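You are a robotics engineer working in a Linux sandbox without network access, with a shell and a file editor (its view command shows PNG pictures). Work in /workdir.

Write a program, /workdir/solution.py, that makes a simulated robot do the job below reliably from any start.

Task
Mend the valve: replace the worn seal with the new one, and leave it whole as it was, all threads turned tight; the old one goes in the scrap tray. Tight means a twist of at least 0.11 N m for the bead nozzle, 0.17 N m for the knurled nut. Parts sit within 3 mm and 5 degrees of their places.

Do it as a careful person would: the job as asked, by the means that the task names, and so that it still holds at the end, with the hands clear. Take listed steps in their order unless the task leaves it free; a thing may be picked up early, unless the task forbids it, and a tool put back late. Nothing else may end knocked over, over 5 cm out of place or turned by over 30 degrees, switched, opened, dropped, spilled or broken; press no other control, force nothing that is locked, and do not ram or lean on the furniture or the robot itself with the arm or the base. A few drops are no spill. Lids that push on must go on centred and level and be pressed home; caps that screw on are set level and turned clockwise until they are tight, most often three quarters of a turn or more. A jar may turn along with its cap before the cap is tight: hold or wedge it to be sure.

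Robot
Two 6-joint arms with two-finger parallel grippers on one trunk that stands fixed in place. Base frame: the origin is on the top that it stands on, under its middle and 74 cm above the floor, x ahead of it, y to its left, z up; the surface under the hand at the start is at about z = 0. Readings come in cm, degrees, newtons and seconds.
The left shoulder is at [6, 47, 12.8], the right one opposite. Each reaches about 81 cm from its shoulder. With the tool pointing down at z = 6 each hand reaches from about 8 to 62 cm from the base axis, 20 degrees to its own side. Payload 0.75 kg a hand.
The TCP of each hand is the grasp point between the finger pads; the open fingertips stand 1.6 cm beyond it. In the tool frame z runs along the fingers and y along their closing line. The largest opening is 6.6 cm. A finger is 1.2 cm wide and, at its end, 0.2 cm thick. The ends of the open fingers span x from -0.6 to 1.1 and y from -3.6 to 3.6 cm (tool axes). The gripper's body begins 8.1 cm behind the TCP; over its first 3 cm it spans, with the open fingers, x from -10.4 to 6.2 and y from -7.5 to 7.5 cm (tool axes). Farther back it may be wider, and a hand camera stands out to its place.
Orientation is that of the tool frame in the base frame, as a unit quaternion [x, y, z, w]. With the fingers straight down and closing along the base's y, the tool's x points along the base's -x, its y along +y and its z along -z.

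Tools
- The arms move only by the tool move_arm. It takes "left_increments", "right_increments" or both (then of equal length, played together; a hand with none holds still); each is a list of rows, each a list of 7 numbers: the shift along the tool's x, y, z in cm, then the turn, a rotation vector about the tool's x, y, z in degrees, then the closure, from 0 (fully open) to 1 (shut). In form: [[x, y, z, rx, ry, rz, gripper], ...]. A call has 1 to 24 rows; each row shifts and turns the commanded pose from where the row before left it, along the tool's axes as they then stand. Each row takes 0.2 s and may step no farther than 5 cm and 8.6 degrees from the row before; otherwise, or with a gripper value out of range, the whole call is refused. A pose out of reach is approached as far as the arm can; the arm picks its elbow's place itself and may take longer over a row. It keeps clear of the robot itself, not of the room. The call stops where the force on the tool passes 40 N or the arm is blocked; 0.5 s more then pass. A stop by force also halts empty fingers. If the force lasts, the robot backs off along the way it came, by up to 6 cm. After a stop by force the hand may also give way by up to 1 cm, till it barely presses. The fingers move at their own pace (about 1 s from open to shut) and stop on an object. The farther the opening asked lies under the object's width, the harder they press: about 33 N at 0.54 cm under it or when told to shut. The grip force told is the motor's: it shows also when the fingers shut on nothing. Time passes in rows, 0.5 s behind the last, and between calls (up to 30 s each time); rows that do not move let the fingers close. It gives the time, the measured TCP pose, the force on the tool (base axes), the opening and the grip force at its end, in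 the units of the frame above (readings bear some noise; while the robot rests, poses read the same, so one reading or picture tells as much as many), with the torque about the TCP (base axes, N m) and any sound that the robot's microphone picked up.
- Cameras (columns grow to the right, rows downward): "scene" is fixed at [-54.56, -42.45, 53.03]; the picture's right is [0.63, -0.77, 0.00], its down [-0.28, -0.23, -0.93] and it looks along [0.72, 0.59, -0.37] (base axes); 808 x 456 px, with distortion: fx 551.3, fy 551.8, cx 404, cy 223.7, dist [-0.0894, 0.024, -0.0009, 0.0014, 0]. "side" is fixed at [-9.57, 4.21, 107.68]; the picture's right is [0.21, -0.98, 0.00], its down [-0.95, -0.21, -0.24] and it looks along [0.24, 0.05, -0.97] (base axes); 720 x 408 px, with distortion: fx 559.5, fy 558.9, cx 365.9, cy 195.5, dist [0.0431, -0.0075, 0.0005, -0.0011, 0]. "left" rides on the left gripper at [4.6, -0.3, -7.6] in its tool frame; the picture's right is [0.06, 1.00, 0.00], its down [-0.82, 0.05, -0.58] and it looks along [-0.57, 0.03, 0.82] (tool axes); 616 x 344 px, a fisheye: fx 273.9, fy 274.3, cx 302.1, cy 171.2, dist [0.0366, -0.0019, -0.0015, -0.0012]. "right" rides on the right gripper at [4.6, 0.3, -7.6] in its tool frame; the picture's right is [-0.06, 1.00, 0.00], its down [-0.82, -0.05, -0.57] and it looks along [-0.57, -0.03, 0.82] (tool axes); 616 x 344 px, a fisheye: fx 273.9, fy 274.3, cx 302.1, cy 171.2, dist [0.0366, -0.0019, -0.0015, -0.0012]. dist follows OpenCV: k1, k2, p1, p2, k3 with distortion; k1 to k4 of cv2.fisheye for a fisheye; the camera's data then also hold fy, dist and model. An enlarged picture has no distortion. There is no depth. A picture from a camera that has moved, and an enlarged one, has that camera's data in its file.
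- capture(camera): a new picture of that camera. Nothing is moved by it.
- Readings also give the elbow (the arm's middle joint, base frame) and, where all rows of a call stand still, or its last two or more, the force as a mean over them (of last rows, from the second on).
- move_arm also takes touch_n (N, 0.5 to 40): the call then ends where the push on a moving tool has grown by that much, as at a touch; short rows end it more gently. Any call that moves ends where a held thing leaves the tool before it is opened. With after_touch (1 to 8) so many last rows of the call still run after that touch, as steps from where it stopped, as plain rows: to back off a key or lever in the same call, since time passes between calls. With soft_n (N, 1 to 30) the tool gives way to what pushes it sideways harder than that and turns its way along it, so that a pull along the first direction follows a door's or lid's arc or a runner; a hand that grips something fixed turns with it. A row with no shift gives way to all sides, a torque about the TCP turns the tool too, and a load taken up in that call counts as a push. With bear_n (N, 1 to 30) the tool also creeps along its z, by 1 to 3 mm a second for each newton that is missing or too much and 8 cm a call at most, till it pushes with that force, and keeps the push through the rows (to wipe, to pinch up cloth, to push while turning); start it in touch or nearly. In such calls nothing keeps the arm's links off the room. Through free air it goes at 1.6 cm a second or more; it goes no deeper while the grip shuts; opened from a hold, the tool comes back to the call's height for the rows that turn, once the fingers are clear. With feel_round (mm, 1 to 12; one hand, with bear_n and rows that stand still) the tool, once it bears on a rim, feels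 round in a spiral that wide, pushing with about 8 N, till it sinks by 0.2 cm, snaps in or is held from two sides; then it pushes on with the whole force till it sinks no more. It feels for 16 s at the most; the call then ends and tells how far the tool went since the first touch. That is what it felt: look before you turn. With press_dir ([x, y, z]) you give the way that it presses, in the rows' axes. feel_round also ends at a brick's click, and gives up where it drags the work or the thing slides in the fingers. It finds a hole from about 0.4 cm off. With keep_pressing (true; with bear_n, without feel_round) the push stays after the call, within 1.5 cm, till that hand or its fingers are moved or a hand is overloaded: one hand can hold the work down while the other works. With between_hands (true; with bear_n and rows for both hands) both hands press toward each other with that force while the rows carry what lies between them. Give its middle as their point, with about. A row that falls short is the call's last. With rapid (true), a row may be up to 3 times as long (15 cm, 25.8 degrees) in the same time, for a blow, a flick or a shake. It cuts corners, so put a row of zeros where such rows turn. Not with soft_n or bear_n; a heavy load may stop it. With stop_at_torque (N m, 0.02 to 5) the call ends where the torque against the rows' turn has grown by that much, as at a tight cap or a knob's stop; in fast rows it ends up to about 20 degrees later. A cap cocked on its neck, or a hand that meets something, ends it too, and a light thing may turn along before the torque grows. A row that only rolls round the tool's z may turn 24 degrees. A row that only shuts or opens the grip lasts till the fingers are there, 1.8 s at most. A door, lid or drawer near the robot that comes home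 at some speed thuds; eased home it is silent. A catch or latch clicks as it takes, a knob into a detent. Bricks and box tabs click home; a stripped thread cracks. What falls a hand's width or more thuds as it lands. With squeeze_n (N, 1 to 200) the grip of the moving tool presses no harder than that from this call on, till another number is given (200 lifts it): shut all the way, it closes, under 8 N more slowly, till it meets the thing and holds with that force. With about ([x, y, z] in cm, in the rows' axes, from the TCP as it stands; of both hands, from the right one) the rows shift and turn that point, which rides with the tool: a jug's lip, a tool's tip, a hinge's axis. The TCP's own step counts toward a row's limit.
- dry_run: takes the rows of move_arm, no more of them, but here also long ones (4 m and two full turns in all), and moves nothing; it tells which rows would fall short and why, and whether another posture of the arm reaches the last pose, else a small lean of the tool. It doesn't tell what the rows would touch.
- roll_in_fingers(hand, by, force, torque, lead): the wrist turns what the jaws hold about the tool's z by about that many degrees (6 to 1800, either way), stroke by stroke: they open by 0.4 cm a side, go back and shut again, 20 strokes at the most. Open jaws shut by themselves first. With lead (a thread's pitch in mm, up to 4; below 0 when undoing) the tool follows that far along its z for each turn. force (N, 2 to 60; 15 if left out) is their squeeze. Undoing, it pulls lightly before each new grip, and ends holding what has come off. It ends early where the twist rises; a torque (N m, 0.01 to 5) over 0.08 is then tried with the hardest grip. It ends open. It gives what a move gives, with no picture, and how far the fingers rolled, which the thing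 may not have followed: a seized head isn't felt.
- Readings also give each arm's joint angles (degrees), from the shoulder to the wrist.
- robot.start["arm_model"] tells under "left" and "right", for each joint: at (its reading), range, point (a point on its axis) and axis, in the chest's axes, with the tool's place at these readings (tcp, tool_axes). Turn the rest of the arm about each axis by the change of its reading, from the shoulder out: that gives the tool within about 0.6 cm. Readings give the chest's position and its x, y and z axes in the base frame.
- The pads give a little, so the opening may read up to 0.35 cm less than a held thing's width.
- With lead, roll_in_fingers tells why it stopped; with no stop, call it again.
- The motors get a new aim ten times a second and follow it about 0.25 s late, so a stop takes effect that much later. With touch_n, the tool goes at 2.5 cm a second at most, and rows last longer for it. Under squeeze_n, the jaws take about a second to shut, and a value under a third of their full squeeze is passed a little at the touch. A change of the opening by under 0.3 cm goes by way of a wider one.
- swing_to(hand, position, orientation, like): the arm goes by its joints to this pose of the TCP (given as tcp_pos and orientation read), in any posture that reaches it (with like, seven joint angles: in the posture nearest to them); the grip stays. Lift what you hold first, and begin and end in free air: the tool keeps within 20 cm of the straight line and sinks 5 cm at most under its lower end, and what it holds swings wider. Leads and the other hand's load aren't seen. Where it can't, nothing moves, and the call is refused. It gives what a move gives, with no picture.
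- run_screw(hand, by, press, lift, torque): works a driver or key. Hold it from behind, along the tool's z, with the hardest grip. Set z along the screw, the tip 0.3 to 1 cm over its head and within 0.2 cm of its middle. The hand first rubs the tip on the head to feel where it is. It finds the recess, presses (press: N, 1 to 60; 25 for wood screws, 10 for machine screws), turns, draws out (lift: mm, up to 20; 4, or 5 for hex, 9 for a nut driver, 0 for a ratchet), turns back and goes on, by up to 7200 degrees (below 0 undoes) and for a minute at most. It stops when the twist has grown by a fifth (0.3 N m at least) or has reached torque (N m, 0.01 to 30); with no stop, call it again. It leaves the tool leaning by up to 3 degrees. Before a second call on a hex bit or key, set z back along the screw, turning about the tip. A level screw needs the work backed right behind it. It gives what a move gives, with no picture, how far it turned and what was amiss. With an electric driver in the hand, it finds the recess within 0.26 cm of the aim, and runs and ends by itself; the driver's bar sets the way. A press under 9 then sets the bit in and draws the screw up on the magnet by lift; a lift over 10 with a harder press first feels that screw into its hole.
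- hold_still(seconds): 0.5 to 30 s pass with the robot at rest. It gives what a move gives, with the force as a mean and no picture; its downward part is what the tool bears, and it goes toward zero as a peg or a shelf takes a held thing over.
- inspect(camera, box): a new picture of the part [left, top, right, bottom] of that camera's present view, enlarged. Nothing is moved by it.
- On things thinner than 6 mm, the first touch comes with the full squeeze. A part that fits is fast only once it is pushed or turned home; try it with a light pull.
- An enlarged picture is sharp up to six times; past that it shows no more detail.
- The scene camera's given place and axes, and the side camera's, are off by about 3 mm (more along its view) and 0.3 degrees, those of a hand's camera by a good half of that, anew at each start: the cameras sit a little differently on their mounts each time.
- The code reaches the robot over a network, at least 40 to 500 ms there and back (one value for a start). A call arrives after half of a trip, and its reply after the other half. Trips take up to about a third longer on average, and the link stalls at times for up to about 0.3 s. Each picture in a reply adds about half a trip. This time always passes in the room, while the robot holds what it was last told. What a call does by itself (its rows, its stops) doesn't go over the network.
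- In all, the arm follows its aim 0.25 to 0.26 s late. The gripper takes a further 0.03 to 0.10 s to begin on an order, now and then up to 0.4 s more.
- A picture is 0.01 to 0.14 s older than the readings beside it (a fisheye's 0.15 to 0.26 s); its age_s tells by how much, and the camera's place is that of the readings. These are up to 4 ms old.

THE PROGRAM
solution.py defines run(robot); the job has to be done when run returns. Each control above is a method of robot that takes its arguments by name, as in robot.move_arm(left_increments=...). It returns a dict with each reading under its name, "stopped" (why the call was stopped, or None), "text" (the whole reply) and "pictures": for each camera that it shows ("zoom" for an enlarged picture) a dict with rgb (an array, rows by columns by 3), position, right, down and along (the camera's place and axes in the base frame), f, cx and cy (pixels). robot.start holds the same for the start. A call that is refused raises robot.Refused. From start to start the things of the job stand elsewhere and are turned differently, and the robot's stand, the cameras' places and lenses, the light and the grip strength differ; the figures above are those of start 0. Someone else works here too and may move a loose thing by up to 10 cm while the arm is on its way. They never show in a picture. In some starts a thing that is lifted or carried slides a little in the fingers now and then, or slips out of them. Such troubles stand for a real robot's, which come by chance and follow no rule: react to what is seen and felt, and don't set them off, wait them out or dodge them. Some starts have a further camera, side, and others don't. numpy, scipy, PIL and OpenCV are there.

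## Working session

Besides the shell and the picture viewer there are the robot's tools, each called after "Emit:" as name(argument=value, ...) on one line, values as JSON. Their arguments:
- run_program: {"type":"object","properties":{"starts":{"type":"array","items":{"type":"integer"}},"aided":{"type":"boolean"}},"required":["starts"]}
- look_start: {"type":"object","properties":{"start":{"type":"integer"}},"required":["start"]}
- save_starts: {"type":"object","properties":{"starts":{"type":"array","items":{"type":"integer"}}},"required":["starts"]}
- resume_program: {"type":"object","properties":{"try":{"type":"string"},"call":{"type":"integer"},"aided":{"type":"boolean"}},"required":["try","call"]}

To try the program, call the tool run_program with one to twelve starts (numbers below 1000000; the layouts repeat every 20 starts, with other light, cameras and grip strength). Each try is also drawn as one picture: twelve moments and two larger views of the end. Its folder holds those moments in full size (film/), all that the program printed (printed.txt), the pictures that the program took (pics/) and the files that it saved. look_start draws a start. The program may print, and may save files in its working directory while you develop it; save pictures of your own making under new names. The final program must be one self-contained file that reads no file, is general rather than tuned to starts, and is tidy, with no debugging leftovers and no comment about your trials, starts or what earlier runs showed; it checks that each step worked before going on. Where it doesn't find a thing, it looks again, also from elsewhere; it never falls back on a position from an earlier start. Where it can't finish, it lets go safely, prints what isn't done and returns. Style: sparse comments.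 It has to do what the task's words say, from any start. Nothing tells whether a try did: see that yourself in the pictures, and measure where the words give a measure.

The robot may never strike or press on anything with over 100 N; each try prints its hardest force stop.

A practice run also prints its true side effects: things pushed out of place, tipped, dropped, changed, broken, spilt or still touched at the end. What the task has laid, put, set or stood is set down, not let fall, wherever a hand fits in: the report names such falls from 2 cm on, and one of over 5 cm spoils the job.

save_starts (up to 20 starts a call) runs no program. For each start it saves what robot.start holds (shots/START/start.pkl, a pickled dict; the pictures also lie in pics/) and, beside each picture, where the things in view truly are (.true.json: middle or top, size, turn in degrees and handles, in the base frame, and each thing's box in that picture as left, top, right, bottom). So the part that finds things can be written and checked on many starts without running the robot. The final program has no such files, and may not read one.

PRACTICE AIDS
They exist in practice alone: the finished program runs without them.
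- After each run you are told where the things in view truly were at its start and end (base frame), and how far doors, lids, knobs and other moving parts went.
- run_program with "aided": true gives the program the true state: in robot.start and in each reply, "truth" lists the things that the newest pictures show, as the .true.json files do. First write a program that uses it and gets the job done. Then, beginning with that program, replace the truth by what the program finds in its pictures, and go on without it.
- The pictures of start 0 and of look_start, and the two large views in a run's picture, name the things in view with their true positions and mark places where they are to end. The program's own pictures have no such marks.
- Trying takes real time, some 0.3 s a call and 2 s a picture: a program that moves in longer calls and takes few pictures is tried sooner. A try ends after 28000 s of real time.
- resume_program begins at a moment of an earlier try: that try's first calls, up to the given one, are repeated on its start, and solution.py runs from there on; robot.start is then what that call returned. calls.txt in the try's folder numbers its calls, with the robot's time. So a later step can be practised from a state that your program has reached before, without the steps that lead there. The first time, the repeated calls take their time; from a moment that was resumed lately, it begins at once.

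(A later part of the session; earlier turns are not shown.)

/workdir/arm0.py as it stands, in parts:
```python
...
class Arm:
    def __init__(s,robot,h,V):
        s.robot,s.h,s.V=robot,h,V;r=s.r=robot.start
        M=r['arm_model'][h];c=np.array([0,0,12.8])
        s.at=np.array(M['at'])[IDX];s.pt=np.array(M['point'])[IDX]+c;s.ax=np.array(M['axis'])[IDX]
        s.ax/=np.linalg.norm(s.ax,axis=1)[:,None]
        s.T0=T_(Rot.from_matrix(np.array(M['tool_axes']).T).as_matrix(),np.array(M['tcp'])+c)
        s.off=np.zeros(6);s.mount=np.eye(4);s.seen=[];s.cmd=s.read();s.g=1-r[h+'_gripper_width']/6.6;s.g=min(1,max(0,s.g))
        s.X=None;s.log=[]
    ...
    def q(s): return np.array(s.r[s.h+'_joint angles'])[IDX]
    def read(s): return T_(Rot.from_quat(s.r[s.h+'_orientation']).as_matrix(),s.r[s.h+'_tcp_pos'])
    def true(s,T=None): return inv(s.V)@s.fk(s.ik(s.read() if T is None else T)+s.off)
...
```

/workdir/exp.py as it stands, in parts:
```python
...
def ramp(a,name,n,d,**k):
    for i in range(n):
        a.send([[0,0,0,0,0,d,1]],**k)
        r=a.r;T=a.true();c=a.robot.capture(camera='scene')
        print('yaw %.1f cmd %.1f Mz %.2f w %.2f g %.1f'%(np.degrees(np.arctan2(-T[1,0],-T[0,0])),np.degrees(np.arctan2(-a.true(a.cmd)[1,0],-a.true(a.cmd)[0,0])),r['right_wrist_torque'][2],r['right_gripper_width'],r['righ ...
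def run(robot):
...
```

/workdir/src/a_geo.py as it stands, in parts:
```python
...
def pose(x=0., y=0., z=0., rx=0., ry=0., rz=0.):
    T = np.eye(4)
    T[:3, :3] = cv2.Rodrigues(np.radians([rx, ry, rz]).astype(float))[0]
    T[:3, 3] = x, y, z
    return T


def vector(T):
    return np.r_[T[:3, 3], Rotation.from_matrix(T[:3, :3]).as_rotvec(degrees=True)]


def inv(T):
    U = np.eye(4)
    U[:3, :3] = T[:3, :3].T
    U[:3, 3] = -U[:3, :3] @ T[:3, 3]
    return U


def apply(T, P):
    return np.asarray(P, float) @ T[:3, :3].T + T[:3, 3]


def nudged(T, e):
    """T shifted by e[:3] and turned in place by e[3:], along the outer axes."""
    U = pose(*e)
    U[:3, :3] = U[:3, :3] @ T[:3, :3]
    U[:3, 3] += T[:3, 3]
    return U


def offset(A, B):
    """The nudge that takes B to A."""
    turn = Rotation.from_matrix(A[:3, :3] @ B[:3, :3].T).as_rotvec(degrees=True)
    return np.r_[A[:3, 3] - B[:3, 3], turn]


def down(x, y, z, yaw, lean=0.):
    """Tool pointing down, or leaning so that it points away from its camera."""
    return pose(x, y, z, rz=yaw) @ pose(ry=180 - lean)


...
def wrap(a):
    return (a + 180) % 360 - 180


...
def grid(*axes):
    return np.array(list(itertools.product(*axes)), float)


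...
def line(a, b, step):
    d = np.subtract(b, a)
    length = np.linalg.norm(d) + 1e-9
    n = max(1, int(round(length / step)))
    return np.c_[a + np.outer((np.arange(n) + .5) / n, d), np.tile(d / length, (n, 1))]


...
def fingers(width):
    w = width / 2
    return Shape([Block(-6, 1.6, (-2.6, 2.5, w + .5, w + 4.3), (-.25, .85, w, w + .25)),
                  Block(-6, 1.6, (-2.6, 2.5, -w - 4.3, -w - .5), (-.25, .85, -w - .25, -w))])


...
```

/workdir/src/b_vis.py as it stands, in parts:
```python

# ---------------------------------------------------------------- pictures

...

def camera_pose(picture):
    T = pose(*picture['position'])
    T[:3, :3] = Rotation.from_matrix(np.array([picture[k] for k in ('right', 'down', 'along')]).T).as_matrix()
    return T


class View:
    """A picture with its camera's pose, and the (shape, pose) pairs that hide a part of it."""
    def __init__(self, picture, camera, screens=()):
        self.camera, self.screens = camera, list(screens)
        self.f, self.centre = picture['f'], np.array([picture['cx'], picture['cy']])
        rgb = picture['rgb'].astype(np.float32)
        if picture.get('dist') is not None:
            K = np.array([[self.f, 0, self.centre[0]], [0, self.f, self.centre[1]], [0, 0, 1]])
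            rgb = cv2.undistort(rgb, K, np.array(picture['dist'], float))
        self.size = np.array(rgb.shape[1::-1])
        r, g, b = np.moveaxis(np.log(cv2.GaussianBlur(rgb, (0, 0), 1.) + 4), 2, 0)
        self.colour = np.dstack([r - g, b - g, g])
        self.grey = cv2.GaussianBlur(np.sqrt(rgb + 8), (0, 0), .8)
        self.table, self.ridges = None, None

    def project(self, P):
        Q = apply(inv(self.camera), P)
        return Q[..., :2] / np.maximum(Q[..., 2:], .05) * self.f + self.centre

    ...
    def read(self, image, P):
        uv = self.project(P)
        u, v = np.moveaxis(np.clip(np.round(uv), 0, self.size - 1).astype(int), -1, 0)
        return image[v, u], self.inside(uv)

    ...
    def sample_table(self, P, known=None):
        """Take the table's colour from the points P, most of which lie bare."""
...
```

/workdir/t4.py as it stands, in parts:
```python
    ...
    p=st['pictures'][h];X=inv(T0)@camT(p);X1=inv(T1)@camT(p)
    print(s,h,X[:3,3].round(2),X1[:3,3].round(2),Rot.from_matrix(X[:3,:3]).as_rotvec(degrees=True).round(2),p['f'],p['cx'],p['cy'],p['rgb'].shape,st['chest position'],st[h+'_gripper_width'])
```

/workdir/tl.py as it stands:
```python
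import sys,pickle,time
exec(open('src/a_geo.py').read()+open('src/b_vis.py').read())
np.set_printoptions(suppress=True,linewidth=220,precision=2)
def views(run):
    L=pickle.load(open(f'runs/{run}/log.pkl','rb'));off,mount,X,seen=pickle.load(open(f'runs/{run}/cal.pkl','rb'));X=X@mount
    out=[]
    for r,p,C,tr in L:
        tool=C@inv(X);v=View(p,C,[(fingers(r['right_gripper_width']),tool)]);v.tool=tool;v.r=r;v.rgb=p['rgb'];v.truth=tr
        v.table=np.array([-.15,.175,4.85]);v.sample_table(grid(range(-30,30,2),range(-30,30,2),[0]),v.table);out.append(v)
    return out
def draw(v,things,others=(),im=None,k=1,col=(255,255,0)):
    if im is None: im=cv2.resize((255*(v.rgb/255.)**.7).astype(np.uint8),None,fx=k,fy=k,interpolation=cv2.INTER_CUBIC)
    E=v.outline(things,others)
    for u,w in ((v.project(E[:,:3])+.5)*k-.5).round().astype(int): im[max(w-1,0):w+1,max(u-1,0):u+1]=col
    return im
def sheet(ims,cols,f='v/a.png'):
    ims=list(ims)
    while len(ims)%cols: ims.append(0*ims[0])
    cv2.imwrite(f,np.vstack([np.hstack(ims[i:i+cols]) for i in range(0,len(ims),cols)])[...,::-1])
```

```bash
cd /workdir && cat > src/c_arm.py <<'E'


# ---------------------------------------------------------------- arms

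class Trouble(Exception):
    """A step did not work."""


class Slipped(Trouble):
    """The held part is no longer between the fingers."""


OPEN = 6.6
NEAR, WIDE = (150, 10, 450, 200), (60, 0, 556, 250)


class Arm:
    """One arm. Its joints' offsets and its camera's seat are learnt from sightings of the valve."""

    def __init__(self, robot, side):
        self.robot, self.side, self.reply = robot, side, robot.start
        model, chest = robot.start['arm_model'][side], pose(*robot.start['chest position'])
        chest[:3, :3] = np.transpose(robot.start['chest axes'])
        moving = [i for i, (low, high) in enumerate(model['range']) if high > low]
        self.zero, self.limits, points, axes = (np.array(model[k])[moving] for k in ('at', 'range', 'point', 'axis'))
        self.points = apply(chest, points)
        self.axes = axes @ chest[:3, :3].T / np.linalg.norm(axes, axis=1)[:, None]
        self.tip = pose(*apply(chest, model['tcp']))
        self.tip[:3, :3] = Rotation.from_matrix(chest[:3, :3] @ np.transpose(model['tool_axes'])).as_matrix()
        self.yaw = -90 * np.sign(self.points[0, 1])
        self.frame = self.first_frame = np.eye(4)
        self.learnt, self.sightings = np.zeros(15), []
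        self.lens = self.table = self.held = self.grasp = None
        self.aim, self.closure, self.idle = self.reading(), 1 - min(self.get('gripper_width') / OPEN, 1), np.zeros(2)

    def get(self, name):
        return self.reply[f'{self.side}_{name}']

    def reading(self):
        T = pose(*self.get('tcp_pos'))
        T[:3, :3] = Rotation.from_quat(self.get('orientation')).as_matrix()
        return T

    # -- kinematics

    def chain(self, q):
        T, axes, points = np.eye(4), [], []
        for axis, point, turn in zip(self.axes, self.points, q - self.zero):
            axes.append(T[:3, :3] @ axis)
            points.append(apply(T, point))
            joint = pose(0, 0, 0, *(axis * turn))
            joint[:3, 3] = point - joint[:3, :3] @ point
            T = T @ joint
        return T @ self.tip, np.array(axes), np.array(points)

    def place(self, q):
        return self.chain(q)[0]

    def joints(self, T):
        q = self.zero
        for _ in range(40):
            here, axes, points = self.chain(q)
            miss = offset(T, here)
            if abs(miss).max() < 1e-3:
                break
            J = np.c_[np.radians(np.cross(axes, here[:3, 3] - points)), axes]
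            change = np.linalg.solve(J @ J.T + 1e-4 * np.eye(6), J @ miss)
            q = q + change * min(1, 25 / abs(change).max())
        return wrap(q)

    def slack(self, T):
        """How many degrees the joints have to spare with the tool at T."""
        q = self.joints(self.frame @ T)
        if abs(offset(self.frame @ T, self.place(q))).max() > .1:
            return -99
        return abs(np.clip(q - self.learnt[:6], *self.limits.T) - self.limits.T).min()

    def true(self, reading):
        return inv(self.frame) @ self.place(self.joints(reading) + self.learnt[:6])

    def as_read(self, T):
        return self.place(self.joints(self.frame @ T) - self.learnt[:6])

    def tool(self):
        return self.true(self.reading())

    def shoulder(self):
        return apply(inv(self.frame), self.points[0])[:2]

    def hand(self, T, width=None):
        """The fingers and what they hold."""
        width = self.get('gripper_width') if width is None else width
        return [(fingers(round(width, 1)), T)] + ([(self.held.shape, T @ self.grasp)] if self.held else [])

    # -- camera

    def look(self, box=NEAR):
        self.reply = self.robot.hold_still(seconds=.5)
        picture = self.robot.inspect(camera=self.side, box=list(box))['pictures']['zoom']
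        if self.lens is None:
            self.lens = inv(self.reading()) @ camera_pose(picture)
        reading = camera_pose(picture) @ inv(self.lens)
        tool = self.true(reading)
        view = View(picture, tool @ self.lens @ pose(*self.learnt[6:12]), self.hand(tool))
        view.joints, view.tool = self.joints(reading), tool
        view.sample_table(apply(inv(self.frame), BENCH), self.table)
        if self.table is None:
            self.table = view.table
        return view

    def learn(self, view):
        self.sightings = self.sightings[:4] + self.sightings[4:][-7:] + [(view.joints, view.camera)]
        frame = lambda x: self.first_frame @ pose(x[12], x[13], rz=x[14])
        doubt = np.repeat([3, .15, .2, .7], [6, 3, 3, 3])

        def misses(x):
            before, after = inv(frame(x) @ pose(z=11)), self.lens @ pose(*x[6:12])
            return np.concatenate([x / doubt] + [
                vector(before @ self.place(q + x[:6]) @ after @ inv(camera) @ pose(z=11)) / np.repeat([.04, .15], 3)
                for q, camera in self.sightings])

        self.learnt = least_squares(misses, self.learnt, loss='soft_l1', f_scale=2, max_nfev=15).x
        self.frame = frame(self.learnt)

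    # -- moves

    def send(self, rows, **options):
        for i in range(0, len(rows), 24):
            some = [[float(x) for x in row] for row in rows[i:i + 24]]
            self.reply = self.robot.move_arm(**{f'{self.side}_increments': some}, **options)
            for row in some:
                self.aim, self.closure = self.aim @ pose(*row[:6]), row[6]
            stop = self.reply['stopped']
            if stop:
                self.aim = self.reading()
            if self.held and ('left the tool' in (stop or '') or self.get('gripper_width') < .6 * self.held.width):
                raise Slipped(f'the {self.held.name} slipped out of the fingers')
            if stop:
                raise Trouble(f'the {self.side} arm was stopped')

    def through(self, readings, pace=2.5):
        rows, A = [], self.aim
        for B in readings:
            change = offset(B, A)
            n = int(max(np.linalg.norm(change[:3]) / pace, np.linalg.norm(change[3:]) / 8)) + 1
            for _ in range(n):
                ahead = nudged(A, change / n)
                rows.append([*vector(inv(A) @ ahead), self.closure])
                A = ahead
        self.send(rows)

    def follow(self, poses):
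        self.through([nudged(self.as_read(T), np.array([0, 0, .5, 0, 0, 0])) for T in poses])

    def shift(self, change, pace=2.5):
        wanted = self.as_read(nudged(self.tool(), change))
        self.through([nudged(self.aim, offset(wanted, self.reading()))], pace)

    def settle(self, T, within=.15):
        for _ in range(8):
            miss = offset(T, self.tool())
            if abs(miss[:3]).max() > 5 or abs(miss[3:]).max() > 15:
                raise Trouble(f'the {self.side} arm fell short')
            if np.hypot(*miss[:2]) < within and abs(miss[2]) < 2.5 * within and abs(miss[3:]).max() < 5 * within:
                break
            self.shift(.8 * miss)

    def load(self):
        """The upward push on the tool and the torque about the fingers' closing line, since the last tare."""
        return np.array([self.get('force')[2], self.reading()[:3, 1] @ self.get('wrist_torque')]) - self.idle

    def tare(self):
        self.idle = self.idle + self.load()

    def advance(self, T, step):
        """One step up or down toward T that also steers back onto its line."""
        miss = offset(T, self.tool())
        self.shift(np.r_[.5 * miss[:2], np.clip(miss[2], -step, step), .5 * miss[3:]], max(.2, step / 2))

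    def lower(self, T, step=1., push=np.inf, torque=np.inf):
        """Sink to T; False where something bears harder than this on the way."""
        hardest = self.load()[0] + 18
        for _ in range(int((self.tool()[2, 3] - T[2, 3] + 3) / step) + 8):
            if self.tool()[2, 3] - T[2, 3] < .1:
                return True
            self.advance(nudged(T, np.array([0, 0, -.05, 0, 0, 0])), step)
            if self.load()[0] > min(push, hardest) or abs(self.load()[1]) > torque:
                break
        return False

    def lift(self, T, step=.7, pull=15):
        """Rise to T; False where the tool is held back."""
        self.tare()
        for _ in range(int((T[2, 3] - self.tool()[2, 3] + 3) / step) + 8):
            before = self.tool()[2, 3]
            if T[2, 3] - before < .3:
                return True
            self.advance(nudged(T, np.array([0, 0, .3, 0, 0, 0])), step)
            if self.load()[0] < -pull and self.tool()[2, 3] - before < step / 2:
                break
        return False

    def wiggle(self, shift, turn):
        a = np.linspace(0, 2 * np.pi, 17)
        way = np.c_[shift * np.cos(a), shift * np.sin(a), 0 * a, 0 * a, 0 * a, turn * np.sin(2 * a)]
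        self.send([[*row, self.closure] for row in np.diff(np.vstack([0 * way[0], way, 0 * way[0]]), axis=0)])

    def rolling(self, turn, width):
        """Rows that set the fingers' opening and then roll clockwise."""
        closure, n = 1 - width / OPEN, int(np.ceil(abs(turn) / 24))
        return [[0] * 6 + [closure]] * int(closure != self.closure or not n) + [[0] * 5 + [turn / (n or 1), closure]] * n

    def grip(self, width=0., squeeze=200):
        self.send([[0] * 6 + [1 - width / OPEN]] * (1 if width else 2), squeeze_n=squeeze)

    def twist(self):
        return self.get('wrist_torque')[2]
E
python3 - <<'E'
s=open('/workdir/src/b_vis.py').read()
s=s.replace('''def camera_pose(picture):''','''BENCH = grid(range(8, 45, 2), range(-38, 40, 2), [0])


def camera_pose(picture):''')
s=s.replace('''    def project(self, P):''','''    def correct(self, motion):
        """Move the camera so that what seemed displaced by this motion is in its place."""
        back = inv(motion)
        self.camera, self.tool = back @ self.camera, back @ self.tool
        self.screens = [(shape, back @ T) for shape, T in self.screens]

    def project(self, P):''')
s=s.replace("self.table, self.ridges = None, None","self.table = self.ridges = self.tool = self.joints = None")
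open('/workdir/src/b_vis.py','w').write(s)
E
cat > t16.py <<'E'
exec(open('tl.py').read()+open('src/c_arm.py').read())
class R: start=pickle.load(open('shots/0/start.pkl','rb'))
r,l=Arm(R,'right'),Arm(R,'left')
t0=time.time()
for a,p,yaw in [(r,(31,4.6,14.5),90),(r,(31,4.6,20),90),(r,(31,0,20),90),(r,(26,4.6,14.5),90),(r,(26,4.6,20),90),(r,(36,-.4,20),90),(r,(36,-5,22),90),(r,(36,-11,29),0),(l,(7.5,33,2.7),-90),(l,(7.5,33,2.7),0),(l,(9,30,2.7),-90),(l,(7.5,33,10),-90),(l,(7.5,33,20),-90),(l,(12.5,28,20),-90),(l,(27.5,23,2.7),-90),(l,(28,44,30),0),(r,(6.7,-19.3,2.3),90),(r,(30.8,-28.7,2.3),90),(l,(24,-2,2.3),-90),(l,(24,-2,12),-90),(l,(30,3,26),-90)]:
    T=down(*p,yaw);print(a.side,p,yaw,a.joints(T),round(a.slack(T),1))
print(time.time()-t0)
E
python3 t16.py
```

```text
right (31, 4.6, 14.5) 90 [ 64.15  56.31  14.78  -0.02 108.96 -25.9 ] -99
right (31, 4.6, 20) 90 [ 64.15  46.8   24.58  -0.02 108.62 -25.9 ] -99
right (31, 0, 20) 90 [ 61.99  42.53  29.81  -0.02 107.7  -28.06] 18.3
right (26, 4.6, 14.5) 90 [ 68.81  46.4   33.42  -0.01 100.23 -21.23] 23.6
right (26, 4.6, 20) 90 [ 68.81  64.16 -12.11  -0.02 127.85 -21.24] -99
right (36, -0.4, 20) 90 [ 57.23  51.89  12.76  -0.02 115.38 -32.82] -99
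right (36, -5, 22) 90 [ 54.47  37.64  34.79  -0.02 107.62 -35.58] 18.4
right (36, -11, 29) 0 [ 50.18  29.05  35.6    0.04 115.38  50.16] 10.6
left (7.5, 33, 2.7) -90 [ 83.83 -27.94 158.23  -0.    49.76  -6.21] 19.8
left (7.5, 33, 2.7) 0 [ 83.81 -27.98 158.25   0.06  49.73  83.73] 19.7
left (9, 30, 2.7) -90 [ 79.95 -20.27 152.89  -0.01  47.43 -10.09] 25.1
left (7.5, 33, 10) -90 [ 83.83 -38.98 148.2   -0.    70.83  -6.21] 29.8
left (7.5, 33, 20) -90 [ 83.83 -42.54 130.51  -0.    92.07  -6.21] 33.9
left (12.5, 28, 20) -90 [ 71.08 -30.03 123.4   -0.01  86.67 -18.96] 39.3
left (27.5, 23, 2.7) -90 [ 48.12   6.35 123.6   -0.04  50.08 -41.89] 54.4
left (28, 44, 30) 0 [  7.72 -24.17  99.93   0.01 104.29   7.68] 21.7
right (6.7, -19.3, 2.3) 90 [ 88.54  -0.19 133.4    0.    46.85  -1.5 ] 44.6
right (30.8, -28.7, 2.3) 90 [ 36.44   4.73 126.9   -0.04  48.41 -53.56] 51.1
left (24, -2, 2.3) -90 [ 69.81  39.92  68.95  -0.02  71.18 -20.22] 30.1
left (24, -2, 12) -90 [ 69.81  35.47  57.94  -0.01  86.62 -20.23] 34.5
left (30, 3, 26) -90 [ 61.37  38.2   25.51  -0.02 116.33 -28.68] 9.7
0.5054271221160889
```

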